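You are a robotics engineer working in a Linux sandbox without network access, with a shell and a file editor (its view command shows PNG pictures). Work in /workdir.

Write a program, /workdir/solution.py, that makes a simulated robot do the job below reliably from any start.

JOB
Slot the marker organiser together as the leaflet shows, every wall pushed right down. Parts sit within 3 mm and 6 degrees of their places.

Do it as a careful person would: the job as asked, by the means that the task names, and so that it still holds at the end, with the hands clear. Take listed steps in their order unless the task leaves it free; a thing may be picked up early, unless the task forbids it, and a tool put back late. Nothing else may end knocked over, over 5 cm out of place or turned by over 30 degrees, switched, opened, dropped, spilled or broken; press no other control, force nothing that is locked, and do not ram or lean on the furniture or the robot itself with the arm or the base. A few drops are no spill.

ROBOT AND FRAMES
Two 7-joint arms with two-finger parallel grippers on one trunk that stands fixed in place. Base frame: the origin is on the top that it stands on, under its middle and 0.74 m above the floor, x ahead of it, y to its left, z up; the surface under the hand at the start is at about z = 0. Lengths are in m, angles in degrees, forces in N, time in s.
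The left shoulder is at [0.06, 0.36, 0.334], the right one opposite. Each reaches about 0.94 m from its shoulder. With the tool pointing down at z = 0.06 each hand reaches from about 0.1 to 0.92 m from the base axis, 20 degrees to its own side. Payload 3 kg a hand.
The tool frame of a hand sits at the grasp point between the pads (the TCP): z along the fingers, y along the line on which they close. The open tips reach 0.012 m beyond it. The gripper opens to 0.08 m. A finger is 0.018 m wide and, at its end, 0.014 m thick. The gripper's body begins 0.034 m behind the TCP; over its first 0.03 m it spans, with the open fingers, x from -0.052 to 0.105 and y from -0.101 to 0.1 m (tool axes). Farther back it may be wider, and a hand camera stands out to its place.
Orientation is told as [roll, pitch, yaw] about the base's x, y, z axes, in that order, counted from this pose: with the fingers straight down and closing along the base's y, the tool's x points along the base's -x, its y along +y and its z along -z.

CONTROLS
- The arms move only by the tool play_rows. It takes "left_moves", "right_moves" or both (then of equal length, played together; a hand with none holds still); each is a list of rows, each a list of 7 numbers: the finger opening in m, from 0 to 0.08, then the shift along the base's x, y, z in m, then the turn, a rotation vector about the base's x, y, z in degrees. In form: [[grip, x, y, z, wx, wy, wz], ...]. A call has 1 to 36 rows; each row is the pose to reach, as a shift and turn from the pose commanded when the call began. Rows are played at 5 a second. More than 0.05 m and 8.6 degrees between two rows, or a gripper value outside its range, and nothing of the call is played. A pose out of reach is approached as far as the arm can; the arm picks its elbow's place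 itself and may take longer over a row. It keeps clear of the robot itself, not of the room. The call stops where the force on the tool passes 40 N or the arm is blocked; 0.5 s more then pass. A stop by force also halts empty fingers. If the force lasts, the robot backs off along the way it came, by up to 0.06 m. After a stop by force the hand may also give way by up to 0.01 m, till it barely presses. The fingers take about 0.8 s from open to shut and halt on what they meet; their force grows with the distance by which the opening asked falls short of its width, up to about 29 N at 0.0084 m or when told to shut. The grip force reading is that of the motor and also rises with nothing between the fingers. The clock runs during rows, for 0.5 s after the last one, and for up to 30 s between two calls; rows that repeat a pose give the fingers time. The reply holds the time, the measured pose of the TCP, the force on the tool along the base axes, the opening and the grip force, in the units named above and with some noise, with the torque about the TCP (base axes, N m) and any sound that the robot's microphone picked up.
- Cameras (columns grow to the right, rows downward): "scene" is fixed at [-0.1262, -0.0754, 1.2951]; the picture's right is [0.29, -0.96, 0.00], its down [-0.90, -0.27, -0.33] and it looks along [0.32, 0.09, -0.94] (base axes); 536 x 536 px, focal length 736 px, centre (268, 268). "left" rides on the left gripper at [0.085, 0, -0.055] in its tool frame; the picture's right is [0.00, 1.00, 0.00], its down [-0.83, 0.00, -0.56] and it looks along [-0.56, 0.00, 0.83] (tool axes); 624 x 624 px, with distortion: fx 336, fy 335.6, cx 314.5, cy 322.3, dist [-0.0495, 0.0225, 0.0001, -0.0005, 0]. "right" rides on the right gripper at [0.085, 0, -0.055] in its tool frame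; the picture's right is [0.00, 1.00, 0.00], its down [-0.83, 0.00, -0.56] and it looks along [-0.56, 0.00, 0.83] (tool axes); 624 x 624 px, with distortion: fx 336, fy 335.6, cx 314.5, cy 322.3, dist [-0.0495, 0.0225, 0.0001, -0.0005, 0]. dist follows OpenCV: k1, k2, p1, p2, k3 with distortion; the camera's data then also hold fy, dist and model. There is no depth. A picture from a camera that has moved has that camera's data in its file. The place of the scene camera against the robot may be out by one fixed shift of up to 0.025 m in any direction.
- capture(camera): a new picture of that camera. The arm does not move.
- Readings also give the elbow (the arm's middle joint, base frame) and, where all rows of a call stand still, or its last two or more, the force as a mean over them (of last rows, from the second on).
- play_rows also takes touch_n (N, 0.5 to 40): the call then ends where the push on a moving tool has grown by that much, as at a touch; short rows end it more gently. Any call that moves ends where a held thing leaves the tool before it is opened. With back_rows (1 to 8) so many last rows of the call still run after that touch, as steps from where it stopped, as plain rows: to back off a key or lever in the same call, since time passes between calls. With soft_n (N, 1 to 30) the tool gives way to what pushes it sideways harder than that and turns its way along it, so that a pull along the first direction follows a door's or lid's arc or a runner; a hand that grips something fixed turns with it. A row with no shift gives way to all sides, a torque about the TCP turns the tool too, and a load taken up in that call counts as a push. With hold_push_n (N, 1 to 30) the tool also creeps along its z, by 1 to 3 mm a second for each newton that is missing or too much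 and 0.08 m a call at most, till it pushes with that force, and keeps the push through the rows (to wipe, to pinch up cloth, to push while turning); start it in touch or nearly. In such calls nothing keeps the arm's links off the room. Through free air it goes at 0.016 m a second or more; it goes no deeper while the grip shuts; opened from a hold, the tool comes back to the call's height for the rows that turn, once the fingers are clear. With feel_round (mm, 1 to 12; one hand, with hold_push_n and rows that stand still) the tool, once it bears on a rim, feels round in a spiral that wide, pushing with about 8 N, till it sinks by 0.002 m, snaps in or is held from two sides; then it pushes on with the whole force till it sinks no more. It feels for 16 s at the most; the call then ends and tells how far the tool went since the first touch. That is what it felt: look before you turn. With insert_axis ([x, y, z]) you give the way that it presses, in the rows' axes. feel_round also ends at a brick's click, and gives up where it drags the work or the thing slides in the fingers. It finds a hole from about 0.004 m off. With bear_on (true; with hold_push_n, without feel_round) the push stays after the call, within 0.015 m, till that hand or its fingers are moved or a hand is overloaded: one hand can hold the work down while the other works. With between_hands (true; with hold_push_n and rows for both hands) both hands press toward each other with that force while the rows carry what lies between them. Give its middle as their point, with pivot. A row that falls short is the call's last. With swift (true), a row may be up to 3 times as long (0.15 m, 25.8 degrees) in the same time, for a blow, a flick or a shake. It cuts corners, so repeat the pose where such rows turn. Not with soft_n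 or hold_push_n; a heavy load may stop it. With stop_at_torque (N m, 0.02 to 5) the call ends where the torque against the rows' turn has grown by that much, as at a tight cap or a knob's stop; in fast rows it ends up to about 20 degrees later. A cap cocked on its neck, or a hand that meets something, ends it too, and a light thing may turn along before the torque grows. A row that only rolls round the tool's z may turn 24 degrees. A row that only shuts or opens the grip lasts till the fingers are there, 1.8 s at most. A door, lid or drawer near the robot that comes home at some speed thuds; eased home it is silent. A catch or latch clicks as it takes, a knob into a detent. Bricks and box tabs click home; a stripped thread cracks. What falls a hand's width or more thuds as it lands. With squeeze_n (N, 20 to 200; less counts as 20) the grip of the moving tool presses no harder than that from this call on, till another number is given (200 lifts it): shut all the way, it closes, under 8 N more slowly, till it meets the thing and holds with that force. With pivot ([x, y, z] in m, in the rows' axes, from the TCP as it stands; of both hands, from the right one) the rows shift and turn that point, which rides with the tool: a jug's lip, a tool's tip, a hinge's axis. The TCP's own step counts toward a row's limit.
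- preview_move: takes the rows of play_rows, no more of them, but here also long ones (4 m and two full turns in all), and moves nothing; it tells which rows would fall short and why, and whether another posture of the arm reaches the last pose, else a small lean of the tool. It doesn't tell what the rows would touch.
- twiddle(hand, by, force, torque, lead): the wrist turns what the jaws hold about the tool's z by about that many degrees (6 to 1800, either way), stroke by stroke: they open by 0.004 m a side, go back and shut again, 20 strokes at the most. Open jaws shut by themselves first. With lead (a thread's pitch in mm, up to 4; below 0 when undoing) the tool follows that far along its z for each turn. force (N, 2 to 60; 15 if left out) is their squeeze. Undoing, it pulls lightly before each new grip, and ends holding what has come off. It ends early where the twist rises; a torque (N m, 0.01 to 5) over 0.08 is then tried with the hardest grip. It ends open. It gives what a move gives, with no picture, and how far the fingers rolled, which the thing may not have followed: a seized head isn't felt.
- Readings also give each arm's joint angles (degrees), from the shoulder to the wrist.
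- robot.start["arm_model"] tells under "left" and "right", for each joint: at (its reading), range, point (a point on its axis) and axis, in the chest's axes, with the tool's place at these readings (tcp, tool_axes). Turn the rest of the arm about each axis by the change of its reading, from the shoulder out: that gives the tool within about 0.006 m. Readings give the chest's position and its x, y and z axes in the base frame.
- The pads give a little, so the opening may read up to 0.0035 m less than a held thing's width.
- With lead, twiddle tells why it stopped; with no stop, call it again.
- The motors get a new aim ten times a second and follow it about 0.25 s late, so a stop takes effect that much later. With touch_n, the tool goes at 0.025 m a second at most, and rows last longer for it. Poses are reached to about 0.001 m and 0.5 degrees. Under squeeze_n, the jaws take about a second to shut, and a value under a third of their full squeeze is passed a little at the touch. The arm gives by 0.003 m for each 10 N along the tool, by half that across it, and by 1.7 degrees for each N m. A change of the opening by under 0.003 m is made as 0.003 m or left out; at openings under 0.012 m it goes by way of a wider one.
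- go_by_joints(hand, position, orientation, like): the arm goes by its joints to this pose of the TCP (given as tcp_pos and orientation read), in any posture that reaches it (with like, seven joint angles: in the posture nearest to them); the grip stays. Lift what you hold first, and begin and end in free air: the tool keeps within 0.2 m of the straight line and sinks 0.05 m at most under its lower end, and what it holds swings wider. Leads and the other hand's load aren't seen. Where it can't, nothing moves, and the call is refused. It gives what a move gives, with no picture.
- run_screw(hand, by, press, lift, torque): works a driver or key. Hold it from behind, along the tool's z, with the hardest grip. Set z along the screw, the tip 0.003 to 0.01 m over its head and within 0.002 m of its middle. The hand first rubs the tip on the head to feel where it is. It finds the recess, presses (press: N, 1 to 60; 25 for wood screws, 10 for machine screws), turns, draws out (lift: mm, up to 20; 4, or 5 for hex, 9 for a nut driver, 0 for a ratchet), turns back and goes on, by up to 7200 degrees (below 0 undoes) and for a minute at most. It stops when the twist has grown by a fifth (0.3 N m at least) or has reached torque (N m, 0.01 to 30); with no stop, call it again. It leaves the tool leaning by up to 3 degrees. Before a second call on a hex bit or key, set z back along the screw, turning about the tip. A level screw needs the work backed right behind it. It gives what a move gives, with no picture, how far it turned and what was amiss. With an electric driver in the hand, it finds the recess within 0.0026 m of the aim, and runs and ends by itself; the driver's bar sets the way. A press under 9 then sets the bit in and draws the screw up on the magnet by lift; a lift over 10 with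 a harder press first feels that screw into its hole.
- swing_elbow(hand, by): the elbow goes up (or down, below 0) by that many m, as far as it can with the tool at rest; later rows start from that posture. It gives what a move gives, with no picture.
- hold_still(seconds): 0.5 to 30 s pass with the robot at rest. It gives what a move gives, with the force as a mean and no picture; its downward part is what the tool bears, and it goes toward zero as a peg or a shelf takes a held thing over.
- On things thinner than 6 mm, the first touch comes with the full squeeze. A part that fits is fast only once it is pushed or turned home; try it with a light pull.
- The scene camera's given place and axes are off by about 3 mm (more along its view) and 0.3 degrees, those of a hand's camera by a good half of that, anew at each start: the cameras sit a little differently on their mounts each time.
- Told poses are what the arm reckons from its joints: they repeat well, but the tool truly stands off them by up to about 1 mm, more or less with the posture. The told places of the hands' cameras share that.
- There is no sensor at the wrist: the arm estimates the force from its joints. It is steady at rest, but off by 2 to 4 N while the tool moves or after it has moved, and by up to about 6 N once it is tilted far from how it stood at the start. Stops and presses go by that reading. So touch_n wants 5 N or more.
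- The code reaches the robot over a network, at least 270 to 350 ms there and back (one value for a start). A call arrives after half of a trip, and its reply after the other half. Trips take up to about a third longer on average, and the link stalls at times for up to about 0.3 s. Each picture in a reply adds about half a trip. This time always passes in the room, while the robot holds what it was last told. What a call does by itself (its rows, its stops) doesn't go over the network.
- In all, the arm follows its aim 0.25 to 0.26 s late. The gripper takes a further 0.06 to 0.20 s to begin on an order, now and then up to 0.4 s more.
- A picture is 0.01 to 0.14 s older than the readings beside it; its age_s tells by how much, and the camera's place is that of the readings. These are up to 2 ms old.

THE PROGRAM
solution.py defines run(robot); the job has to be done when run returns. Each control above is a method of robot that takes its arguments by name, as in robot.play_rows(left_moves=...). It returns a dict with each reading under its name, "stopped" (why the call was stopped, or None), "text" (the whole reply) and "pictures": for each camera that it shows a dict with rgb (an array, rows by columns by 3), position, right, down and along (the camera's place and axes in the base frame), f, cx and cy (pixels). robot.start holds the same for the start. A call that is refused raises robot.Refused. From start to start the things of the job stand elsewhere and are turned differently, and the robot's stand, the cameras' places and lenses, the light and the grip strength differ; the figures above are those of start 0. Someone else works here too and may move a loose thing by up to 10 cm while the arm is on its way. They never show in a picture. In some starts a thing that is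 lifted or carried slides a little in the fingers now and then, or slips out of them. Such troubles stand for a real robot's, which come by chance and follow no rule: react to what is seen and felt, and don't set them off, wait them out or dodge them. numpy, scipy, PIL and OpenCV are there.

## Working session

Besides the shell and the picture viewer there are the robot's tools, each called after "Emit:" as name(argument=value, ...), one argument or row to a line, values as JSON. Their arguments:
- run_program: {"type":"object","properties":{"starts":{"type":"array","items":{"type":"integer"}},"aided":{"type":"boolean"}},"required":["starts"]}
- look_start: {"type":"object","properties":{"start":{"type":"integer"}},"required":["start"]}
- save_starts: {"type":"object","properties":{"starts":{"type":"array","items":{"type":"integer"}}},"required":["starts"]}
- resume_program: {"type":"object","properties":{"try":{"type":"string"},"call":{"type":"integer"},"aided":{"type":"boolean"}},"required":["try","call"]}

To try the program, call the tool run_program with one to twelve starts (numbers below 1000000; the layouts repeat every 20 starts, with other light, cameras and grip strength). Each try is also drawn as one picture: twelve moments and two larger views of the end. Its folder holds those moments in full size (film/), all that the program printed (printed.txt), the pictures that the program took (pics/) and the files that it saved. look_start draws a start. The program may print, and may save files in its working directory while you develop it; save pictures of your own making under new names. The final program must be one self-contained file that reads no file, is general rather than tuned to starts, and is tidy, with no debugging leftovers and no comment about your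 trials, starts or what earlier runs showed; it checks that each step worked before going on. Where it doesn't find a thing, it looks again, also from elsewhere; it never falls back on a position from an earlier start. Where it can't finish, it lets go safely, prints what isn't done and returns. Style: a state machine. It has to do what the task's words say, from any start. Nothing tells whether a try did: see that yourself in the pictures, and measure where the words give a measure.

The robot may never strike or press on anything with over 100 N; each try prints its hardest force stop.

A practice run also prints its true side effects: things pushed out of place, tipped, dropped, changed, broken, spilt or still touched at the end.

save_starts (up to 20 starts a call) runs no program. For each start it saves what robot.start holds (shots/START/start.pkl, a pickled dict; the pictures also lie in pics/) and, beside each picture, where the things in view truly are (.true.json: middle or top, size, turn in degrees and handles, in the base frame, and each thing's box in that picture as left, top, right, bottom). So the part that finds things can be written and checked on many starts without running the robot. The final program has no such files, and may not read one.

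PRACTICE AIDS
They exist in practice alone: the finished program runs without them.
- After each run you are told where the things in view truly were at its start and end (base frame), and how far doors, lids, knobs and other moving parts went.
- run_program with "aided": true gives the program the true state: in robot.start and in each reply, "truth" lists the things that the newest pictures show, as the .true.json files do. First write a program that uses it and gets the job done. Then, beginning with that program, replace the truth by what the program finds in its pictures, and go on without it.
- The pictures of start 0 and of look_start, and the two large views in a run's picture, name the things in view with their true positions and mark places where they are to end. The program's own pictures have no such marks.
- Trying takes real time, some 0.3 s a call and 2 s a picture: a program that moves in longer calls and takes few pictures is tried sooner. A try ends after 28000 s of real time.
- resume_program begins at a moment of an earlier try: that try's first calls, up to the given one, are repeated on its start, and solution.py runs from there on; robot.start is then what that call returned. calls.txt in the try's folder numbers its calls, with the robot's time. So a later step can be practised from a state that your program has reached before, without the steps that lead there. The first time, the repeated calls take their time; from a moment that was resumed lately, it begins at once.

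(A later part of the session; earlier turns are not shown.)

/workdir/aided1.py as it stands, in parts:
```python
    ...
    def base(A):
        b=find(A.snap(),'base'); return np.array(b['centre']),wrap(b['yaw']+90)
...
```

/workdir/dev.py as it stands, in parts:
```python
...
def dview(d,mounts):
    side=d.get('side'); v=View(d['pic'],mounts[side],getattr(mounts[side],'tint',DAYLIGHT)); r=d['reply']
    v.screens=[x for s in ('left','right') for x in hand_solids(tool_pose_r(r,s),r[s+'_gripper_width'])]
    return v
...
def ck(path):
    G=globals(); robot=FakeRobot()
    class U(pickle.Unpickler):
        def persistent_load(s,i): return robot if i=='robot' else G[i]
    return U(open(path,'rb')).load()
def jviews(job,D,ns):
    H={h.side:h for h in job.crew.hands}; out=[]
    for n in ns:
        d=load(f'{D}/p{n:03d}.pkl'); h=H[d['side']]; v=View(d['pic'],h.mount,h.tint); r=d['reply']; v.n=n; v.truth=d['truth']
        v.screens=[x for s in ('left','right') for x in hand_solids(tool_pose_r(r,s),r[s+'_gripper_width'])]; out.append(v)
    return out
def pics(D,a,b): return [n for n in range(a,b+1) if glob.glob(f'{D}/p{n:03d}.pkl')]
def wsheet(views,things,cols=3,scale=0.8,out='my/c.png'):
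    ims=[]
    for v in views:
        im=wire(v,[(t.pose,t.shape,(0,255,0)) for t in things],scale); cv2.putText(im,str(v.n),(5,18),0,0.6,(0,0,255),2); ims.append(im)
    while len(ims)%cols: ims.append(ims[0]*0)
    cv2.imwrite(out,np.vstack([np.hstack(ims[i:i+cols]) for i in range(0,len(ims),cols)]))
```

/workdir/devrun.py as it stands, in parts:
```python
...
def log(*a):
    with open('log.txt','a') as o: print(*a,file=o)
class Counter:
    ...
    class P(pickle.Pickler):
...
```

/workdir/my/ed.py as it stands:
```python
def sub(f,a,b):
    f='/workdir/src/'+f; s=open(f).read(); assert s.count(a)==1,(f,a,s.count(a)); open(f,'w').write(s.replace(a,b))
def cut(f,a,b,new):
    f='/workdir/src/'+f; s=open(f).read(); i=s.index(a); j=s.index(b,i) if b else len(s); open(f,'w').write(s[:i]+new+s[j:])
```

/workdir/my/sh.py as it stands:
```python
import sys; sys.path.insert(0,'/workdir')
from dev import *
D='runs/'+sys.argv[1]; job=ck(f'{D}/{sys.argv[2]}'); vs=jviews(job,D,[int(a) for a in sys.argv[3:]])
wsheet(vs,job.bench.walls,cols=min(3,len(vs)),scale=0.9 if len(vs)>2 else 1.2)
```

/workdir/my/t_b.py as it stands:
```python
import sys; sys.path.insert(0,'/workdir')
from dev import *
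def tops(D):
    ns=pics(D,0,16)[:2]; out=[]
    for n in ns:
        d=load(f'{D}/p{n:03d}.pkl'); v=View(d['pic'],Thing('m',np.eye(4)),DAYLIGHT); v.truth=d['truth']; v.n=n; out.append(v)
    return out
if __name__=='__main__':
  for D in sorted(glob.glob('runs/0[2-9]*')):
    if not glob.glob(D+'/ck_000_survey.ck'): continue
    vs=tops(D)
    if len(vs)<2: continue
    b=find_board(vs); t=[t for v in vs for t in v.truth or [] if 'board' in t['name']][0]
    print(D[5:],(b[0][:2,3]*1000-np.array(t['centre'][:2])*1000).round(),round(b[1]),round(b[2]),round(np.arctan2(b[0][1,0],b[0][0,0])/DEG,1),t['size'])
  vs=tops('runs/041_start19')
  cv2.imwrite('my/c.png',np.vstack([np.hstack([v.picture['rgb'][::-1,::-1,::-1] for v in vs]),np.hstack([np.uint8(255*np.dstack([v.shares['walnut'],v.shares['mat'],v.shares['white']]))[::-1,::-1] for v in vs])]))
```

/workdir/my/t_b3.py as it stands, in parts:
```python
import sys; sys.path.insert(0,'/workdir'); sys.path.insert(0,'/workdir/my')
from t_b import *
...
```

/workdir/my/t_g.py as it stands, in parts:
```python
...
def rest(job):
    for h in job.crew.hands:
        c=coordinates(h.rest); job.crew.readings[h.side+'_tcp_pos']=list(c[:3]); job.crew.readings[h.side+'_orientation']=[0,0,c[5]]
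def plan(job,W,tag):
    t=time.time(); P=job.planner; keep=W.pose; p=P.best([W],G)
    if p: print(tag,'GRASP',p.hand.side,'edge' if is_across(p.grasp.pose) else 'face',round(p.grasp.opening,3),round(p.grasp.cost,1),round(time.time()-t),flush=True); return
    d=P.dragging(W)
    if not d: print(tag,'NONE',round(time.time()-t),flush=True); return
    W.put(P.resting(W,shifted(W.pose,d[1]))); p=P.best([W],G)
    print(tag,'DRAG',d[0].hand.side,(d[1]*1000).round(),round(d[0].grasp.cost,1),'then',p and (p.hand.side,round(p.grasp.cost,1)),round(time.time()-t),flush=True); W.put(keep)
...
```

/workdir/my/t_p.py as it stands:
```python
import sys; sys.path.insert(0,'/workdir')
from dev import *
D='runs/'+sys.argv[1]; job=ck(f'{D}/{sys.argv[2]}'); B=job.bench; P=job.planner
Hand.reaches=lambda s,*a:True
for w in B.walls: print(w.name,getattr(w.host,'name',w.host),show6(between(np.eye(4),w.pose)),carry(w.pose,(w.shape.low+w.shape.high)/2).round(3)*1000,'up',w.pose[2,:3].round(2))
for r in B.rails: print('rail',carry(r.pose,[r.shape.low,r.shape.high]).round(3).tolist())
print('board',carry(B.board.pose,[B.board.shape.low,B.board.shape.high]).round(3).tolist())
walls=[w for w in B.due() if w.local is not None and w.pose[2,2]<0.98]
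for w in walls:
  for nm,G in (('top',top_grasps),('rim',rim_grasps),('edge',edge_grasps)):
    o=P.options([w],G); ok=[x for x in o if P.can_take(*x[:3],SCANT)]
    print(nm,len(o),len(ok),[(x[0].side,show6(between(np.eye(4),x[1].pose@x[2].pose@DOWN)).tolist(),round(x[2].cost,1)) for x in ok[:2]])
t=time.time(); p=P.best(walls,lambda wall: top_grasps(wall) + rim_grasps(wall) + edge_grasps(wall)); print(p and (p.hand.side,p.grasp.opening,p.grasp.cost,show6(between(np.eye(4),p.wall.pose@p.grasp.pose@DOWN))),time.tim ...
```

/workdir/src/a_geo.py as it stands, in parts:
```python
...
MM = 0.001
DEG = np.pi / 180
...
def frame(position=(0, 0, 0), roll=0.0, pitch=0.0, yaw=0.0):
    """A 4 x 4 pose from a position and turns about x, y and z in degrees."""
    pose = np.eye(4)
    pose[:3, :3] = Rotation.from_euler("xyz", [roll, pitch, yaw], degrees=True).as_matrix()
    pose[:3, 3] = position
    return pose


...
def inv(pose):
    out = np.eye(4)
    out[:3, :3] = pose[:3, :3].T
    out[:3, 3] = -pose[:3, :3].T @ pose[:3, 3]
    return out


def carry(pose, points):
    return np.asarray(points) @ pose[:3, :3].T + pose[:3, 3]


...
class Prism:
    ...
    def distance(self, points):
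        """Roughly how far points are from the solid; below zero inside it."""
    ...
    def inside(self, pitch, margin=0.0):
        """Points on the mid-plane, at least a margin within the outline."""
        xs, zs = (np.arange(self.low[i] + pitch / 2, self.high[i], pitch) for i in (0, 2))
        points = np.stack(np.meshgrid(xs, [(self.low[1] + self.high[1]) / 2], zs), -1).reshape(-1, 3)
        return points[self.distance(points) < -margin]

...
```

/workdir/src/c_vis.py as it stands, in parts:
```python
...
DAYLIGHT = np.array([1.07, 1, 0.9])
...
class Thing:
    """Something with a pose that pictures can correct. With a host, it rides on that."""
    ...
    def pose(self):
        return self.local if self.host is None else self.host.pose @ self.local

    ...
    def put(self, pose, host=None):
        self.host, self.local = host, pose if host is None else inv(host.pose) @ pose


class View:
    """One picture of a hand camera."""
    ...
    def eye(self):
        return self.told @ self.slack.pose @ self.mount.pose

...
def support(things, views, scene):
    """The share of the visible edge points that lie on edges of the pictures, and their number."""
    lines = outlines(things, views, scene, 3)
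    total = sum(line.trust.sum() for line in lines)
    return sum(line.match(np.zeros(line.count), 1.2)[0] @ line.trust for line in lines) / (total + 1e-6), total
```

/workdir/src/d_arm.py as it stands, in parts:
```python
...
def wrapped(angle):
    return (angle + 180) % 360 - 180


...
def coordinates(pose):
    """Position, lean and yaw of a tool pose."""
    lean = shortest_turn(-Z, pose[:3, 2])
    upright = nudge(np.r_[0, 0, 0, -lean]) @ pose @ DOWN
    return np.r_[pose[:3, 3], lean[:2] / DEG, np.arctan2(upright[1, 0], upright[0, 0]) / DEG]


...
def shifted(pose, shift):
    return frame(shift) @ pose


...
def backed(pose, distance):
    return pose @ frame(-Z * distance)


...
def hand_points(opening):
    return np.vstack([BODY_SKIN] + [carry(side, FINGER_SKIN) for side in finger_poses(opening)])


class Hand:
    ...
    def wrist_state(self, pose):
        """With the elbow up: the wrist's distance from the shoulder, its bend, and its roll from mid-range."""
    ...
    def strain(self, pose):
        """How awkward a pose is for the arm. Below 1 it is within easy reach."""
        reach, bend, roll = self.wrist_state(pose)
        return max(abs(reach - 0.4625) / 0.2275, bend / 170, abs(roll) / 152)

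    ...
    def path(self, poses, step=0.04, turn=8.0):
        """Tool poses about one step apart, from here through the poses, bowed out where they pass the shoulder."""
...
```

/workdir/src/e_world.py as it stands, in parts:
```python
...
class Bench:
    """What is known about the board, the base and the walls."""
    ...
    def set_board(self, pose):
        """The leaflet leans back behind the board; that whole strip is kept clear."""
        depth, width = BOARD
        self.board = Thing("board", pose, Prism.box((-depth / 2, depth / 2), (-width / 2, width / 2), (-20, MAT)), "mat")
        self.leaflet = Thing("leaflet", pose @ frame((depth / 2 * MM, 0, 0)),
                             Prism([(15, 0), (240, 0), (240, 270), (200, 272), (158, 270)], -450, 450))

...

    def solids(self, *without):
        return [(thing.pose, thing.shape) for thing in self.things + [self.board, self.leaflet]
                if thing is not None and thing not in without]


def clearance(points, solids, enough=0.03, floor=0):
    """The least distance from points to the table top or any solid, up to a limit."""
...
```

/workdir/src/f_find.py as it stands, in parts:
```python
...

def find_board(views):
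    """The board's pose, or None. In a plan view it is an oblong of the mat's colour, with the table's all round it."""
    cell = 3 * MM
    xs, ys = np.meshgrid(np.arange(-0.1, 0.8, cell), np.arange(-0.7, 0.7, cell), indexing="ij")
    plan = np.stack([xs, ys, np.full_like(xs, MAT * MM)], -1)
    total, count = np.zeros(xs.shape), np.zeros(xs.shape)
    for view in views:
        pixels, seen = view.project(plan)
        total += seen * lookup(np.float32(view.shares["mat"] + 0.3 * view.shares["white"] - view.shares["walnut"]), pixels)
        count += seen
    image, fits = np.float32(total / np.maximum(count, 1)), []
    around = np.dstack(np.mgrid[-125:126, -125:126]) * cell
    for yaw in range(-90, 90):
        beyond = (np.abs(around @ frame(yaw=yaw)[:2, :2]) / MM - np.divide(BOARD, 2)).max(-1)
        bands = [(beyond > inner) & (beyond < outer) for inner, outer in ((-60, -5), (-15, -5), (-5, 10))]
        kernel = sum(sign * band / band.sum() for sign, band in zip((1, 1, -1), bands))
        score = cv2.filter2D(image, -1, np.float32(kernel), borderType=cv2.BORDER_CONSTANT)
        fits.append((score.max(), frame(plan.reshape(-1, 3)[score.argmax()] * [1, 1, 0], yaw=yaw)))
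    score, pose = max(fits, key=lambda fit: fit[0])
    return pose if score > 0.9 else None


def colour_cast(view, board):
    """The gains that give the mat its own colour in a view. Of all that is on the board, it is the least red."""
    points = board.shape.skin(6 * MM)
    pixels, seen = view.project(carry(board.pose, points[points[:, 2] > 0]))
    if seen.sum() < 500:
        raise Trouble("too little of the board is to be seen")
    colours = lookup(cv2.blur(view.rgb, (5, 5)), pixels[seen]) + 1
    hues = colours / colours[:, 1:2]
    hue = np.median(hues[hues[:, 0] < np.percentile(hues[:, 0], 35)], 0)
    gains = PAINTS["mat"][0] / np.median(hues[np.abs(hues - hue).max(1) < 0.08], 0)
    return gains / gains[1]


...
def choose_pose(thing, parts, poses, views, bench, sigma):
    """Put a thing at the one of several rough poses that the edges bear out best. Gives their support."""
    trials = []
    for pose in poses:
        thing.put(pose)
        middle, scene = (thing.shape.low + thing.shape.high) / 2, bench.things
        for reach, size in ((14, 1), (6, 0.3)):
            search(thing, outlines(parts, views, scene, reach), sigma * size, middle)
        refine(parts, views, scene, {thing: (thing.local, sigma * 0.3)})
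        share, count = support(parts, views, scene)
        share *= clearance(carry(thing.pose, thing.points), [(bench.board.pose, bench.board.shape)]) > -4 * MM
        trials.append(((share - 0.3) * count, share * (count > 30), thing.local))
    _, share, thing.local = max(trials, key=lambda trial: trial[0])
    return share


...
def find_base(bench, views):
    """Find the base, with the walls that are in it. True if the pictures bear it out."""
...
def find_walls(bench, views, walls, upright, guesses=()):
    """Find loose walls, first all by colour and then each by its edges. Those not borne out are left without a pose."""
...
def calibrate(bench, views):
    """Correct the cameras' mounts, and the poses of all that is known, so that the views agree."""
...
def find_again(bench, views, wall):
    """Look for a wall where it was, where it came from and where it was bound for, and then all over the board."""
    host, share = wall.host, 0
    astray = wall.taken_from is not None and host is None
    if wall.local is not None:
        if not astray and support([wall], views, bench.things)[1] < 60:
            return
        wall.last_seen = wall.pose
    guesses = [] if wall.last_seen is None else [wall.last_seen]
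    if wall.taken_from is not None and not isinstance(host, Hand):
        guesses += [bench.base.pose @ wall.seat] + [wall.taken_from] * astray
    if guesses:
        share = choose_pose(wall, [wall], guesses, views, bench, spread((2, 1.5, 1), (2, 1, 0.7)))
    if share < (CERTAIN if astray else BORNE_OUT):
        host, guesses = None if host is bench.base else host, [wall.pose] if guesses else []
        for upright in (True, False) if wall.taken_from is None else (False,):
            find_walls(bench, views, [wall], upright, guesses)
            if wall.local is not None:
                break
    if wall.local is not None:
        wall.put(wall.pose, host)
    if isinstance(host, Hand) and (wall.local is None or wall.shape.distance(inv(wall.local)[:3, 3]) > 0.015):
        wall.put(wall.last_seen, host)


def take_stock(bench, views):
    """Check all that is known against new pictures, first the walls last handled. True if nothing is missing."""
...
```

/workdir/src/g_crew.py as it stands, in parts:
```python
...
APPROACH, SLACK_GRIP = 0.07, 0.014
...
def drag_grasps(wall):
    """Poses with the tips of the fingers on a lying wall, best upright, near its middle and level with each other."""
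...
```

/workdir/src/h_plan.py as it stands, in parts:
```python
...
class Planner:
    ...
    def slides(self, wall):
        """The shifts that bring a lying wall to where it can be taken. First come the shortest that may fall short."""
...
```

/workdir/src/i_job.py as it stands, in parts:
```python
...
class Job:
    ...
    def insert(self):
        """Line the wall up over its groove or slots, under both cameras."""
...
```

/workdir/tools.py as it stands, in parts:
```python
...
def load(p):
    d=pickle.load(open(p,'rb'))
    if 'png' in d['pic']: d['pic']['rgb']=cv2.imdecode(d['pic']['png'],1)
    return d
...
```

```bash
cd /workdir; cat > my/t_b2.py <<'EOF'
import sys; sys.path.insert(0,'/workdir'); sys.path.insert(0,'/workdir/my')
from t_b import *
import dev,inspect
src=open('src/f_find.py').read(); src=src[src.index('def find_board'):src.index('def colour_cast')].replace('return pose if score > 0.9 else None','return pose,score')
exec(src,dev.__dict__)
for D in ['runs/043_start15','runs/041_start19','runs/043_start32','runs/041_start16']:
    vs=tops(D); t=[t for v in vs for t in v.truth or [] if 'board' in t['name']][0]; out=[]
    B=Bench(); B.set_board(dev.find_board(vs)[0]); true=[DAYLIGHT*colour_cast(v,B.board) for v in vs]
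    for g in ([1.2,1,1],[.82,1,1],[1,1,1.15],[1,1,.85],[1.18,1,.88],[1.18,1,1.12],[.85,1,1.12],[.85,1,.88]):
        ws=[View(v.picture,v.mount,tt*g) for v,tt in zip(vs,true)]
        b,s=dev.find_board(ws); out.append([*(b[:2,3]*1000-np.array(t['centre'][:2])*1000).round().astype(int).tolist(),round(float(s),1),float(np.abs(colour_cast(ws[0],B.board)*g-1).max().round(2))])
    print(D[5:],out)
EOF
python3 my/t_b2.py
```

```text
043_start15 [[-3, 0, 0.9, 0.0], [0, 0, 1.6, 0.01], [0, 0, 1.2, 0.0], [-3, 0, 1.5, 0.0], [0, 0, 0.5, 0.0], [0, 0, 1.0, 0.0], [0, 0, 1.6, 0.01], [-3, 0, 1.4, 0.01]]
041_start19 [[-3, 0, 1.0, 0.0], [-3, 0, 1.7, 0.01], [-3, 0, 1.2, 0.0], [-3, 0, 1.5, 0.0], [-3, 0, 0.6, 0.0], [0, 0, 1.1, 0.0], [-3, 0, 1.4, 0.01], [-3, 0, 1.5, 0.01]]
043_start32 [[1, -1, 1.0, 0.0], [1, -1, 1.7, 0.0], [1, -1, 1.2, 0.0], [1, -1, 1.6, 0.0], [1, -1, 0.7, 0.0], [1, -1, 1.1, 0.0], [-2, -1, 1.4, 0.0], [1, -1, 1.6, 0.0]]
041_start16 [[-2, -1, 0.9, 0.0], [1, -1, 1.6, 0.01], [1, -1, 1.1, 0.0], [-2, -1, 1.5, 0.0], [-2, -1, 0.5, 0.0], [-2, -1, 1.0, 0.0], [1, 2, 1.4, 0.0], [-2, -1, 1.5, 0.0]]
```

```bash
cd /workdir; python3 - <<'EOF'
import sys; sys.path.insert(0,'/workdir/my')
from ed import *
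sub('f_find.py','score > 0.9 else None','score > 0.45 else None')
sub('f_find.py','''        share *= clearance(carry(thing.pose, thing.points), [(bench.board.pose, bench.board.shape)]) > -4 * MM
''','''        share *= bench.has_place_for(thing)
''')
sub('e_world.py','''    def solids(self, *without):''','''    def has_place_for(self, thing):
        """Whether a thing can be where it is thought to be: neither sunk in the board nor merged with a wall."""
        points = carry(thing.pose, thing.points)
        others = [wall for wall in self.walls if thing not in (wall, self.base)]
        return clearance(points, [(self.board.pose, self.board.shape)]) > -4 * MM and all(
            np.mean(wall.shape.distance(carry(inv(wall.pose), points)) < 0.5 * MM) < 0.15 for wall in others)

    def solids(self, *without):''')
EOF
cat my/t_f.py; sed -n 60,137p src/a_geo.py
```

```text
import sys,re; sys.path.insert(0,'/workdir')
from dev import *
for a in sys.argv[1:]:
    run,n=a.split(':'); D='runs/'+run; n=int(n); job=ck(f'{D}/ck_{n:03d}_look_again.ck'); B=job.bench
    ns=pics(D,n,n+36)[:8]; V=jviews(job,D,ns); before={w:(None if w.local is None else w.pose) for w in B.long_walls+B.cross_walls}
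    t=time.time(); ok=take_stock(B,V); print(a,len(V),ok,round(time.time()-t),'s')
    T={}
    for v in V:
        for x in v.truth or []: T[x['name'],tuple(x['centre'])]=x
    for w in B.walls:
        if before[w] is None or np.abs(before[w]-w.pose).max()>0.1 or w is job.plan.wall:
            c=carry(w.pose,(w.shape.low+w.shape.high)/2); x=min((x for x in T.values() if w.name in x['name']),key=lambda x:np.linalg.norm(c-x['centre']))
            print('  ',w.name,'err',((c-x['centre'])*1000).round(0),'tilt',round(np.degrees(np.arccos(w.pose[2,2]))),x['tilt'],np.round(support([w],V,B.things),2))

    CELL = 0.25 * MM
    RIM = 12 * MM

    def __init__(self, outline, y_from, y_to):
        self.outline = np.array(outline, float) * MM
        (x0, z0), (x1, z1) = self.outline.min(0), self.outline.max(0)
        self.low, self.high = np.array([x0, y_from * MM, z0]), np.array([x1, y_to * MM, z1])
        self.field = None
        if len(outline) > 4:
            size = np.ceil(((self.high - self.low)[[2, 0]] + 2 * self.RIM) / self.CELL).astype(int)
            solid = np.zeros(size, np.uint8)
            corners = (self.outline - [x0, z0] + self.RIM) / self.CELL
            cv2.fillPoly(solid, [np.round(corners * 16).astype(np.int32)], 1, shift=4)
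            self.field = self.CELL * (cv2.distanceTransform(1 - solid, cv2.DIST_L2, 5)
                                      - cv2.distanceTransform(solid, cv2.DIST_L2, 5) + 1.0 * solid)
        self.edges = self.edge_points()

    @classmethod
    def box(cls, xs, ys, zs):
        return cls([(xs[0], zs[0]), (xs[1], zs[0]), (xs[1], zs[1]), (xs[0], zs[1])], *ys)

    def distance(self, points):
        """Roughly how far points are from the solid; below zero inside it."""
        gaps = np.maximum(self.low - points, points - self.high)
        far = np.linalg.norm(np.maximum(gaps, 0), axis=-1) + np.minimum(gaps.max(-1), 0)
        if self.field is None:
            return far
        cell = np.round((points - self.low + self.RIM) / self.CELL).astype(int)
        flat = self.field[np.clip(cell[..., 2], 0, self.field.shape[0] - 1),
                          np.clip(cell[..., 0], 0, self.field.shape[1] - 1)]
        return np.maximum(far, np.where(flat > 0, np.hypot(flat, np.maximum(gaps[..., 1], 0)), flat))

    def blocks(self, points, eye, margin):
        """Which of the points the solid, grown by a margin, hides from the eye."""
        rays = eye - points
        rays = np.where(np.abs(rays) < 1e-9, 1e-9, rays)
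        a, b = (self.low - margin - points) / rays, (self.high + margin - points) / rays
        enter, leave = np.maximum(np.minimum(a, b).max(1), 0), np.minimum(np.maximum(a, b).min(1), 1)
        hit = enter < leave
        if self.field is not None and hit.any():
            share = enter[hit, None] + (leave - enter)[hit, None] * np.linspace(0.03, 0.97, 12)
            probes = points[hit, None] + share[..., None] * rays[hit, None]
            hit[hit] = (self.distance(probes) < margin).any(1)
        return hit

    def skin(self, pitch):
        """Points all over the bounding box's faces."""
        axes = [np.linspace(a, b, max(2, int(np.ceil((b - a) / pitch)) + 1)) for a, b in zip(self.low, self.high)]
        points = np.stack(np.meshgrid(*axes), -1).reshape(-1, 3)
        return points[((points == self.low) | (points == self.high)).any(1)]

    def inside(self, pitch, margin=0.0):
        """Points on the mid-plane, at least a margin within the outline."""
        xs, zs = (np.arange(self.low[i] + pitch / 2, self.high[i], pitch) for i in (0, 2))
        points = np.stack(np.meshgrid(xs, [(self.low[1] + self.high[1]) / 2], zs), -1).reshape(-1, 3)
        return points[self.distance(points) < -margin]

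    def edge_points(self, pitch=3 * MM):
        """Rows of point, tangent and the two faces' normals, spread along every convex edge."""
        rows = []

        def add(start, end, first, second):
            length = np.linalg.norm(end - start)
            count = max(1, int(length / pitch))
            if length > 3.5 * MM:
                for share in (np.arange(count) + 1) / (count + 1):
                    rows.append([start + share * (end - start), (end - start) / length, first, second])

        corners = np.insert(self.outline, 1, 0, axis=1)
        sides = unit(np.roll(corners, -1, 0) - corners)
        normals = np.cross(Y, sides)
        for i, corner in enumerate(corners):
            for y, face in ((self.low[1], -Y), (self.high[1], Y)):
                add(corner + y * Y, corners[(i + 1) % len(corners)] + y * Y, normals[i], face)
            if normals[i - 1] @ sides[i] < 0:
                add(corner + self.low[1] * Y, corner + self.high[1] * Y, normals[i - 1], normals[i])
        return np.array(rows)
```

```bash
cd /workdir; python3 - <<'EOF'
import sys; sys.path.insert(0,'/workdir/my')
from ed import *
cut('e_world.py','    def has_place_for(self, thing):','    def solids(self, *without):','''    def has_place_for(self, thing):
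        """Whether a thing can be where it is thought to be: neither sunk in the board nor merged with a wall."""
        core = carry(thing.pose, thing.shape.inside(6 * MM))
        others = [wall for wall in self.walls if thing not in (wall, self.base)]
        return clearance(carry(thing.pose, thing.points), [(self.board.pose, self.board.shape)]) > -4 * MM and all(
            np.mean(wall.shape.distance(carry(inv(wall.pose), core)) < 0.5 * MM) < 0.12 for wall in others)

''')
EOF
cat > my/t_sv.py <<'EOF'
import sys; sys.path.insert(0,'/workdir'); sys.path.insert(0,'/workdir/my')
from dev import *
def errs(B,V,walls):
    T={}
    for v in V:
        for x in v.truth or []: T[x['name'],tuple(x['centre'])]=x
    out=[]
    for w in walls:
        if w.local is None: out.append(w.name[0]+':MISSING'); continue
        c=carry(w.pose,(w.shape.low+w.shape.high)/2); xs=[x for x in T.values() if w.name in x['name']]
        if not xs: out.append(w.name[0]+':?'); continue
        x=min(xs,key=lambda x:np.linalg.norm(c-x['centre'])); T.pop((x['name'],tuple(x['centre'])))
        e=np.linalg.norm(c-x['centre'])*1000; tilt=np.degrees(np.arccos(np.clip(w.pose[2,2],-1,1))); dy=wrapped(np.arctan2(w.pose[1,0],w.pose[0,0])/DEG-x['yaw'])
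        bad=e>3.5 or abs(tilt-x['tilt'])>5 or (w.is_cross and abs(dy)>6)
        if bad or x['tilt']>3: out.append(f"{w.name[0]}:{'BAD ' if bad else ''}e{e:.0f} t{tilt:.0f}/{x['tilt']} y{dy:.0f} s{support([w],V,B.things)[0]:.2f}")
    return out
def survey(D):
    end=min(int(f.split('ck_')[1].split('_')[0]) for f in glob.glob(D+'/ck_*_choose.ck')+glob.glob(D+'/ck_*_look_again.ck'))
    ms={s:Thing('m',np.eye(4)) for s in('left','right')}; ns=pics(D,0,end); ds=[load(f'{D}/p{n:03d}.pkl') for n in ns]
    B=Bench(); tops=[dview(d,ms) for d in ds[:2]]; B.set_board(find_board(tops))
    for v in tops: v.mount.tint=DAYLIGHT*colour_cast(v,B.board)
    V=[dview(d,ms) for d in ds]
    for v,d in zip(V,ds): v.truth=d['truth']
    assert find_base(B,V[:2]); calibrate(B,V); find_walls(B,V,B.long_walls+B.cross_walls,True); calibrate(B,V)
    return B,V,ms
if __name__=='__main__':
  for a in sys.argv[1:]:
    t=time.time(); B,V,ms=survey('runs/'+a); print(a,errs(B,V,B.long_walls+B.cross_walls),[round(support([w],V,B.things)[0],2) for w in B.walls],round(time.time()-t),flush=True)
EOF
export OMP_NUM_THREADS=1; (python3 my/t_sv.py 043_start15 043_start32 041_start16 038_start24 036_start12 036_start8 > my/o1.txt 2>&1 & python3 my/t_sv.py 041_start19 043_start49 043_start33 038_start47 037_start37 036_start17 > my/o2.txt 2>&1; wait); cat my/o1.txt my/o2.txt | sed 's/np.float64//g'
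```

```text
043_start15 [] [(0.62), (0.69), (0.67), (0.6), (0.67), (0.61), (0.5), (0.54), (0.59)] 32
043_start32 [] [(0.65), (0.71), (0.72), (0.6), (0.68), (0.63), (0.58), (0.5), (0.59)] 29
041_start16 [] [(0.65), (0.7), (0.69), (0.61), (0.68), (0.65), (0.48), (0.59), (0.54)] 30
038_start24 [] [(0.65), (0.71), (0.7), (0.67), (0.68), (0.69), (0.58), (0.66), (0.54)] 31
036_start12 [] [(0.67), (0.7), (0.72), (0.67), (0.71), (0.62), (0.6), (0.55), (0.65)] 29
036_start8 [] [(0.67), (0.7), (0.69), (0.65), (0.69), (0.7), (0.6), (0.53), (0.66)] 31
041_start19 [] [(0.59), (0.67), (0.69), (0.58), (0.69), (0.67), (0.53), (0.58), (0.62)] 32
043_start49 [] [(0.68), (0.7), (0.71), (0.62), (0.71), (0.67), (0.52), (0.62), (0.59)] 31
043_start33 [] [(0.66), (0.71), (0.71), (0.57), (0.7), (0.69), (0.66), (0.61), (0.52)] 31
038_start47 [] [(0.69), (0.72), (0.71), (0.64), (0.69), (0.66), (0.63), (0.58), (0.51)] 31
037_start37 [] [(0.64), (0.7), (0.67), (0.64), (0.7), (0.68), (0.52), (0.62), (0.58)] 32
036_start17 [] [(0.67), (0.73), (0.71), (0.57), (0.68), (0.7), (0.59), (0.64), (0.49)] 31
```

```bash
cd /workdir; cat > my/t_ts.py <<'EOF'
import sys,re; sys.path.insert(0,'/workdir'); sys.path.insert(0,'/workdir/my')
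from t_sv import *
def event(D,n):
    job=ck(f'{D}/ck_{n:03d}_look_again.ck'); B=job.bench
    nxt=min([k for k in (int(f.split('ck_')[1].split('_')[0]) for f in glob.glob(D+'/ck_*.ck')) if k>n]+[n+36])
    if D.endswith('043_start15'):
        job.crew.hands[0].tint=np.array([.96,1,.94])
        ws=[w for w in B.loose if w.is_cross and w.taken_from is None]
        for a,b in itertools.combinations(ws,2):
            if np.abs(a.pose-b.pose).max()<0.03: b.put(shifted(b.pose@frame(yaw=180),Y*0.04))
    V=jviews(job,D,pics(D,n,nxt)[:8]); return job,B,V
if __name__=='__main__':
  for a in sys.argv[1:]:
    D='runs/'+a.split(':')[0]
    for n in [int(a.split(':')[1])] if ':' in a else sorted(int(f.split('ck_')[1].split('_')[0]) for f in glob.glob(D+'/ck_*_look_again.ck')):
        job,B,V=event(D,n)
        if not V or job.plan is None: continue
        t=time.time(); ok=take_stock(B,V); print(D[5:],n,len(V),ok,errs(B,V,B.long_walls+B.cross_walls),round(time.time()-t),flush=True)
EOF
export OMP_NUM_THREADS=1; (python3 my/t_ts.py 043_start15 043_start33 043_start32:$(ls runs/043_start32 | grep look_again | head -1 | cut -d_ -f2) 038_start24 041_start10 042_start14 > my/o1.txt 2>&1 & python3 my/t_ts.py 043_start49 041_start14 038_start23:74 038_start23:226 038_start23:307 038_start23:430 040_start23  > my/o2.txt 2>&1; wait); cat my/o1.txt my/o2.txt | cut -c1-200
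```

```text
043_start15 189 7 True ['b:e1 t51/51 y0 s0.68'] 16
043_start15 342 3 True [] 2
043_start15 447 7 True ['c:e1 t14/14 y0 s0.61'] 27
043_start15 563 7 True ['c:e1 t43/43 y-0 s0.61'] 18
043_start15 605 7 False ['c:e1 t49/49 y1 s0.62', 'c:MISSING'] 53
043_start15 753 7 True [] 7
043_start15 851 6 True ['c:e1 t92/90 y-0 s0.61'] 19
043_start33 72 7 True [] 14
043_start33 194 7 True ['o:e0 t9/9 y180 s0.80'] 15
043_start33 281 7 True ['y:e0 t5/6 y0 s0.82'] 13
043_start33 637 7 True ['c:e1 t89/90 y-0 s0.68'] 18
043_start33 708 1 True ['c:e2 t49/48 y1 s0.58'] 1
043_start32 148 2 True ['o:e1 t111/112 y180 s0.66'] 4
038_start24 69 7 True [] 4
038_start24 148 7 True [] 4
038_start24 268 7 True ['y:e1 t89/90 y-0 s0.73'] 13
038_start24 400 7 True ['c:e1 t8/8 y-0 s0.68'] 18
038_start24 803 7 True ['c:e1 t8/8 y-0 s0.79'] 18
041_start10 114 6 True ['r:e1 t6/6 y-180 s0.75'] 9
042_start14 987 8 True ['c:e2 t90/90 y0 s0.61'] 14
043_start49 70 7 True ['b:e0 t59/59 y180 s0.73', 'y:BAD e237 t105/3 y-92 s0.49'] 26
043_start49 178 8 True [] 5
043_start49 431 7 True [] 8
043_start49 652 7 True [] 9
041_start14 213 7 True ['y:e1 t90/90 y0 s0.70'] 13
041_start14 257 7 True ['y:e1 t89/90 y-0 s0.67'] 13
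041_start14 791 7 True ['c:e1 t40/40 y0 s0.49'] 16
Traceback (most recent call last):
  File "/workdir/my/t_ts.py", line 16, in <module>
    job,B,V=event(D,n)
            ~~~~~^^^^^
  File "/workdir/my/t_ts.py", line 4, in event
    job=ck(f'{D}/ck_{n:03d}_look_again.ck'); B=job.bench
  File "/workdir/dev.py", line 51, in ck
    return U(open(path,'rb')).load()
             ~~~~^^^^^^^^^^^
FileNotFoundError: [Errno 2] No such file or directory: 'runs/038_start23/ck_074_look_again.ck'
```

```bash
cd /workdir; cat > my/t_v.py <<'EOF'
import sys,re; sys.path.insert(0,'/workdir'); sys.path.insert(0,'/workdir/my')
from t_ts import *
D='runs/'+sys.argv[1]; job,B,V=event(D,int(sys.argv[2]))
print([(w.name,np.round(support([w],V,B.things),2).tolist()) for w in B.walls])
print(take_stock(B,V),errs(B,V,B.long_walls+B.cross_walls)); print([(w.name,np.round(support([w],V,B.things),2).tolist()) for w in B.walls])
wsheet(V[:6],[w for w in B.walls if w.name in sys.argv[3:]],scale=0.85)
EOF
python3 my/t_v.py 043_start49 70 yellow blue;  python3 my/t_p.py 043_start49 $(ls runs/043_start49 | grep 'ck_1[0-2]._choose' | head -1) | head -4
```

```text
[('red', [0.74, 1399.89]), ('orange', [0.73, 1127.02]), ('yellow', [0.05, 891.38]), ('cross wall', [0.64, 317.22]), ('cross wall', [0.3, 27.98]), ('cross wall', [0.24, 6.18]), ('cross wall', [0.36, 27.83]), ('cross wall', [0.53, 53.76])]
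True ['b:e0 t59/59 y180 s0.73', 'y:BAD e237 t105/3 y-92 s0.49']
[('blue', [0.73, 2363.57]), ('red', [0.8, 1399.15]), ('orange', [0.78, 1104.84]), ('yellow', [0.49, 146.38]), ('cross wall', [0.66, 321.08]), ('cross wall', [0.32, 28.03]), ('cross wall', [0.35, 6.19]), ('cross wall', [0.43, 27.19]), ('cross wall', [0.54, 58.14])]Traceback (most recent call last):
  File "/workdir/my/t_p.py", line 3, in <module>
    D='runs/'+sys.argv[1]; job=ck(f'{D}/{sys.argv[2]}'); B=job.bench; P=job.planner
                                         ~~~~~~~~^^^
IndexError: list index out of range
```

View /workdir/my/c.png

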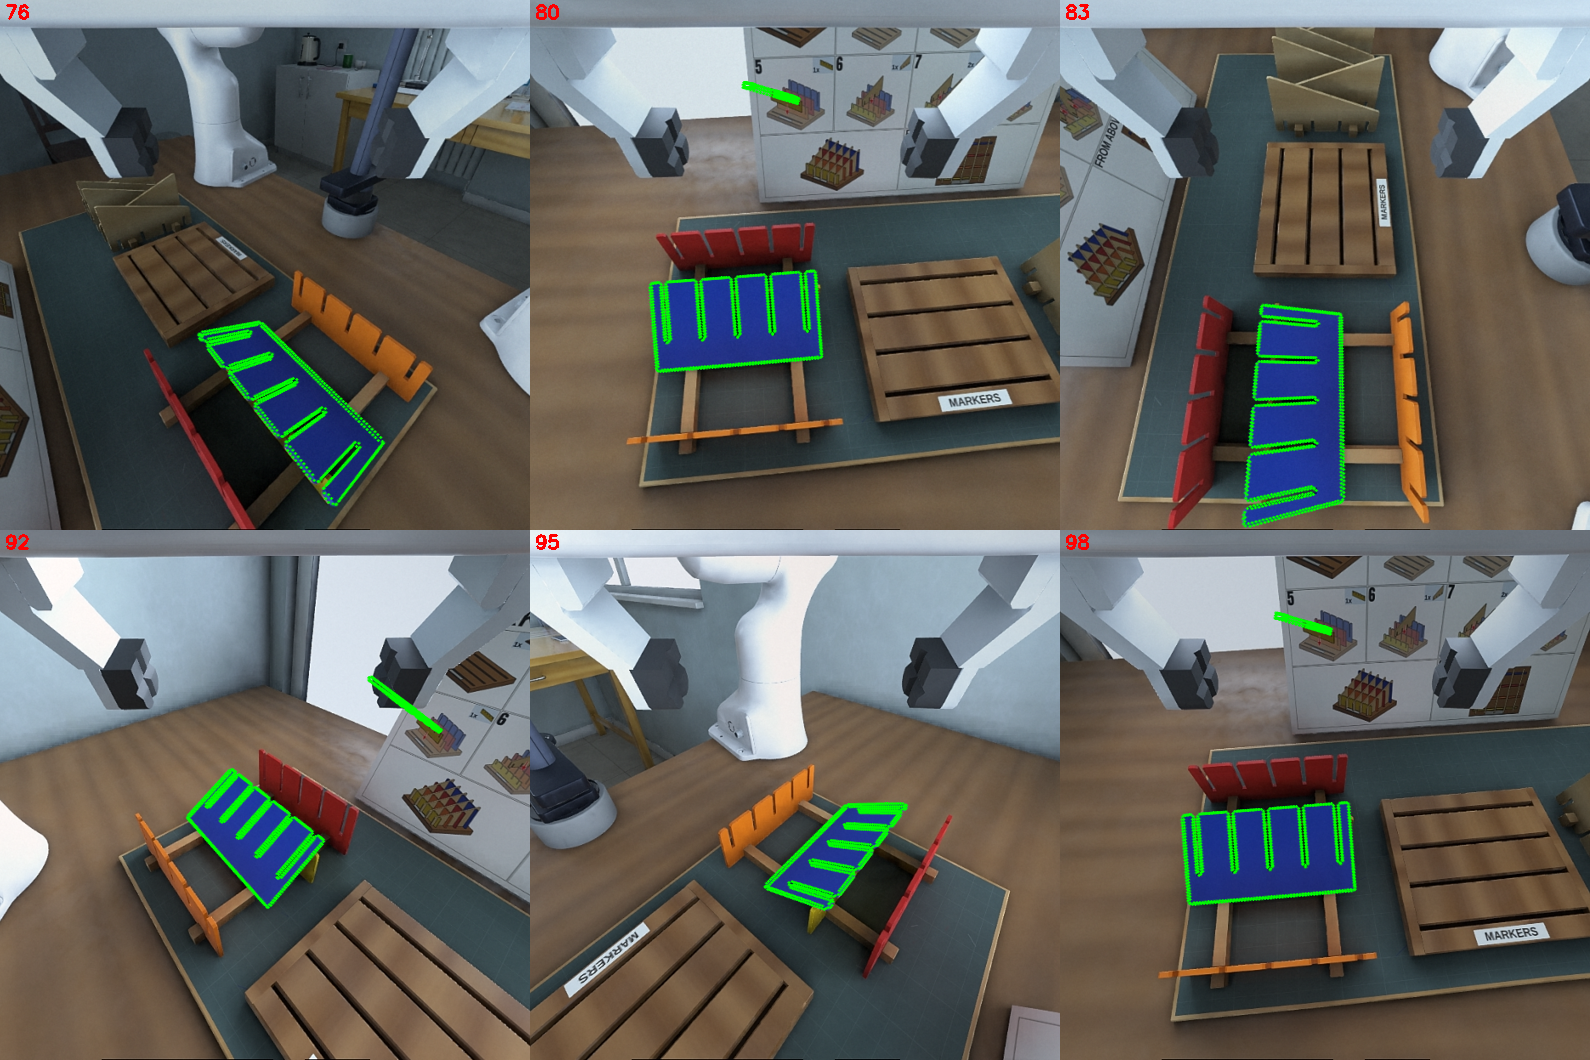

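```bash
cd /workdir; python3 - <<'EOF'
import sys; sys.path.insert(0,'/workdir/my')
from ed import *
cut('e_world.py','    def has_place_for(self, thing):','    def solids(self, *without):','''    def has_place_for(self, thing):
        """Whether a thing can be where it is thought to be: not in the board, in the leaflet or in another wall."""
        core = carry(thing.pose, thing.shape.inside(6 * MM))
        others = [(wall, 0.12) for wall in self.walls if thing not in (wall, self.base)] + [(self.leaflet, 0.5)]
        return clearance(carry(thing.pose, thing.points), [(self.board.pose, self.board.shape)]) > -4 * MM and all(
            np.mean(other.shape.distance(carry(inv(other.pose), core)) < 0.5 * MM) < share for other, share in others)

''')
sub('f_find.py',"support([wall], views, bench.things)[1] < 60:","support([wall], views, bench.things)[1] < 35 * len(views):")
EOF
python3 my/t_ts.py 043_start49:70 038_start23:73; cat my/t_h.py; cat my/t_g.py
```

```text
043_start49 70 7 True ['b:e0 t59/59 y180 s0.73'] 11
038_start23 73 7 True ['b:e1 t51/51 y-180 s0.65'] 11
import sys,re; sys.path.insert(0,'/workdir/my')
from t_g import *
def fall(W,tilt,way,dz=14,slide=0):
    p=W.pose; n=p[:3,1]; s=np.sign(n@way)
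    return shifted(p,Z*(dz+2)*MM+np.array(way)*slide*MM)@frame(roll=-s*tilt)
for run in sys.argv[1:]:
    L=[l.split() for l in open(f'runs/{run}/log.txt') if l.startswith('== pick')]; seen=collections.Counter()
    for l in L:
        n,name=int(l[2]),l[4]; job=ck(f'runs/{run}/ck_{n:03d}_pick.ck'); W=job.plan.wall; rest(job); B=job.bench
        if W.is_in or W.pose[2,2]<0.99 or W.taken_from is not None: continue
        k=len(B.built)-1; st=W.pose
        if name=='blue': C=[(52,-X),(60,X)]
        elif name=='orange': C=[(112,-X,16,5),(90,X)]
        elif name=='cross' and k in(4,8):
            C=[]
            for way in (Y,-Y):
                d=[(w.pose[:3,3]-st[:3,3])@way for w in B.cross_walls if w in B.loose and w is not W]; d=min([x for x in d if x>0],default=1)
                end=max((carry(r.pose,[r.shape.low,r.shape.high])@way).max() for r in B.rails[2:])-st[:3,3]@way
                C.append((33,way) if d<0.05 else (90,way) if end>0.04 else (68,way) if way[1]>0 else (105,way,16,3))
        else: continue
        for c in C: W.put(st); W.put(fall(W,*c)); plan(job,W,f'{run} {name}{k} {c[0]} {c[1][:2]}')
import sys; sys.path.insert(0,'/workdir')
from dev import *
Hand.reaches=lambda s,*a:True
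G=lambda wall: top_grasps(wall) + rim_grasps(wall) + edge_grasps(wall)
def rest(job):
    for h in job.crew.hands:
        c=coordinates(h.rest); job.crew.readings[h.side+'_tcp_pos']=list(c[:3]); job.crew.readings[h.side+'_orientation']=[0,0,c[5]]
def plan(job,W,tag):
    t=time.time(); P=job.planner; keep=W.pose; p=P.best([W],G)
    if p: print(tag,'GRASP',p.hand.side,'edge' if is_across(p.grasp.pose) else 'face',round(p.grasp.opening,3),round(p.grasp.cost,1),round(time.time()-t),flush=True); return
    d=P.dragging(W)
    if not d: print(tag,'NONE',round(time.time()-t),flush=True); return
    W.put(P.resting(W,shifted(W.pose,d[1]))); p=P.best([W],G)
    print(tag,'DRAG',d[0].hand.side,(d[1]*1000).round(),round(d[0].grasp.cost,1),'then',p and (p.hand.side,round(p.grasp.cost,1)),round(time.time()-t),flush=True); W.put(keep)
if __name__=='__main__':
    job=ck('runs/038_start41/ck_141_choose.ck'); rest(job); plan(job,job.bench.long_walls[1],'red')
    job=ck('runs/038_start23/ck_429_look_again.ck'); B=job.bench; W=job.plan.wall; rest(job)
    for gone in (0,1,4):
        others=sorted([w for w in B.cross_walls if w is not W and w.local is not None],key=lambda w:-w.pose[1,3])
        for w in others[:gone]: w.put(None)
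        W.put(frame((0.311,-0.188,0.032),yaw=1,roll=63)@frame((0,0,-0.0435))); plan(job,W,gone)
```

```bash
cd /workdir; ls runs/043_start32 | grep ck_ | tr '\n' ' '; cat > my/t_o.py <<'EOF'
import sys,re; sys.path.insert(0,'/workdir/my')
from t_g import *
j=ck(sorted(glob.glob('runs/043_start32/ck_1[67]?_choose.ck'))[0]); W0=j.bench.long_walls[2]; rel=shifted(W0.pose,-W0.taken_from[:3,3])
for a in sys.argv[1:]:
    run,*d=a.split(':'); d=np.array([float(x) for x in d] or [0,0])
    n=[int(l.split()[2]) for l in open(f'runs/{run}/log.txt') if l.startswith('== pick') and 'orange' in l][0]
    job=ck(f'runs/{run}/ck_{n:03d}_pick.ck'); W=job.plan.wall; rest(job); B=job.bench
    for t in [B.base,B.board,B.leaflet,*B.rails,*B.loose]: t.put(shifted(t.pose,np.r_[d,0]))
    W.put(shifted(rel,W.pose[:3,3])); plan(job,W,f'{a} {B.base.pose[:2,3].round(2)}')
EOF
export OMP_NUM_THREADS=1; (python3 my/t_o.py 043_start32 043_start15 043_start15:0:-0.1 > my/o1.txt 2>&1 & python3 my/t_o.py 043_start33 043_start33:0:0.05 041_start16 043_start49 > my/o2.txt 2>&1; wait); cat my/o1.txt my/o2.txt
```

```text
ck_000_survey.ck ck_059_choose.ck ck_060_pick.ck ck_067_bring.ck ck_071_m.ck ck_072_insert.ck ck_077_m.ck ck_080_m.ck ck_080_seat.ck ck_091_let_go.ck ck_091_m.ck ck_091_straighten.ck ck_095_choose.ck ck_095_m.ck ck_101_pick.ck ck_108_bring.ck ck_111_m.ck ck_112_insert.ck ck_117_m.ck ck_120_m.ck ck_120_seat.ck ck_129_let_go.ck ck_129_m.ck ck_129_straighten.ck ck_133_choose.ck ck_133_m.ck ck_139_pick.ck ck_145_bring.ck ck_147_recover.ck ck_148_look_again.ck ck_161_choose.ck ck_170_look_again.ck ck_170_recover.ck ck_181_choose.ck ck_188_look_again.ck ck_188_recover.ck ck_197_choose.ck ck_204_look_again.ck ck_204_recover.ck ck_213_choose.ck ck_220_recover.ck 043_start32 [0.32 0.15] NONE 18
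043_start15 [0.26 0.05] DRAG right [56.  0.  0.] 5.6 then ('right', 4.1) 17
043_start15:0:-0.1 [ 0.26 -0.05] DRAG right [56.  0.  0.] 1.4 then ('right', 3.0) 23
043_start33 [0.31 0.05] DRAG right [56.  0.  0.] 2.2 then ('right', 3.0) 19
043_start33:0:0.05 [0.31 0.1 ] DRAG right [56.  0.  0.] 4.4 then ('right', 3.5) 17
041_start16 [0.31 0.  ] DRAG right [56.  0.  0.] 1.4 then ('right', 3.0) 21
043_start49 [ 0.31 -0.05] DRAG right [56.  0.  0.] 1.4 then ('right', 3.0) 23
```

```bash
cd /workdir; cat > my/t_o2.py <<'EOF'
import sys,re; sys.path.insert(0,'/workdir/my')
from t_g import *
job=ck('runs/043_start32/ck_161_choose.ck'); B=job.bench; W=B.long_walls[2]; P=job.planner; rest(job)
S=list(itertools.islice(P.slides(W),3)); print([(s*1000).round() for s in S])
for h in job.crew.hands:
  rows=[]
  for g in drag_grasps(W):
    p=W.pose@g.pose; pts=carry(p,hand_points(g.opening)); post=np.linalg.norm(pts[:,:2]-(0.06,0.36),axis=1); i=post.argmin()
    rows.append((round(post[i],3),round(pts[i,2],3),round(h.strain(p),2),round(h.strain(backed(p,APPROACH)),2),np.round(h.wrist_state(p),2).tolist(),round(clearance(pts,B.solids(W)),4),coordinates(p).round(2).tolist(),round(g.cost,1)))
  print(h.side); [print('  ',str(r).replace('np.float64','')) for r in sorted([r for r in rows if max(r[2:4])<1.0],key=lambda r:-r[0])[:5]]
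EOF
python3 my/t_o2.py; python3 my/sh.py 043_start32 ck_161_choose.ck $(grep cap runs/043_start32/log.txt | awk '$1>146 && $1<162{print $1}')
```

```text
[array([88.,  0.,  0.]), array([96.,  0.,  0.]), array([80.,  0.,  0.])]
left
right
   ((0.118), (0.091), (0.97), (0.98), [0.68, 62.27, -73.99], (0.0166), [0.22, 0.37, 0.04, -0.61, 19.99, -178.26], (4.4))
   ((0.118), (0.091), (0.89), (0.9), [0.66, 58.75, -75.85], (0.0027), [0.22, 0.35, 0.04, -0.61, 19.99, -178.26], (5.4))
   ((0.118), (0.091), (0.79), (0.8), [0.64, 55.12, -77.99], (0.0028), [0.22, 0.32, 0.04, -0.61, 19.99, -178.26], (6.7))
   ((0.109), (0.088), (0.96), (0.97), [0.68, 61.3, -73.74], (0.0132), [0.21, 0.37, 0.04, -0.61, 19.99, -178.26], (3.7))
   ((0.109), (0.087), (0.88), (0.89), [0.66, 57.85, -75.59], (0.0094), [0.21, 0.35, 0.04, -0.61, 19.99, -178.26], (4.7))
```

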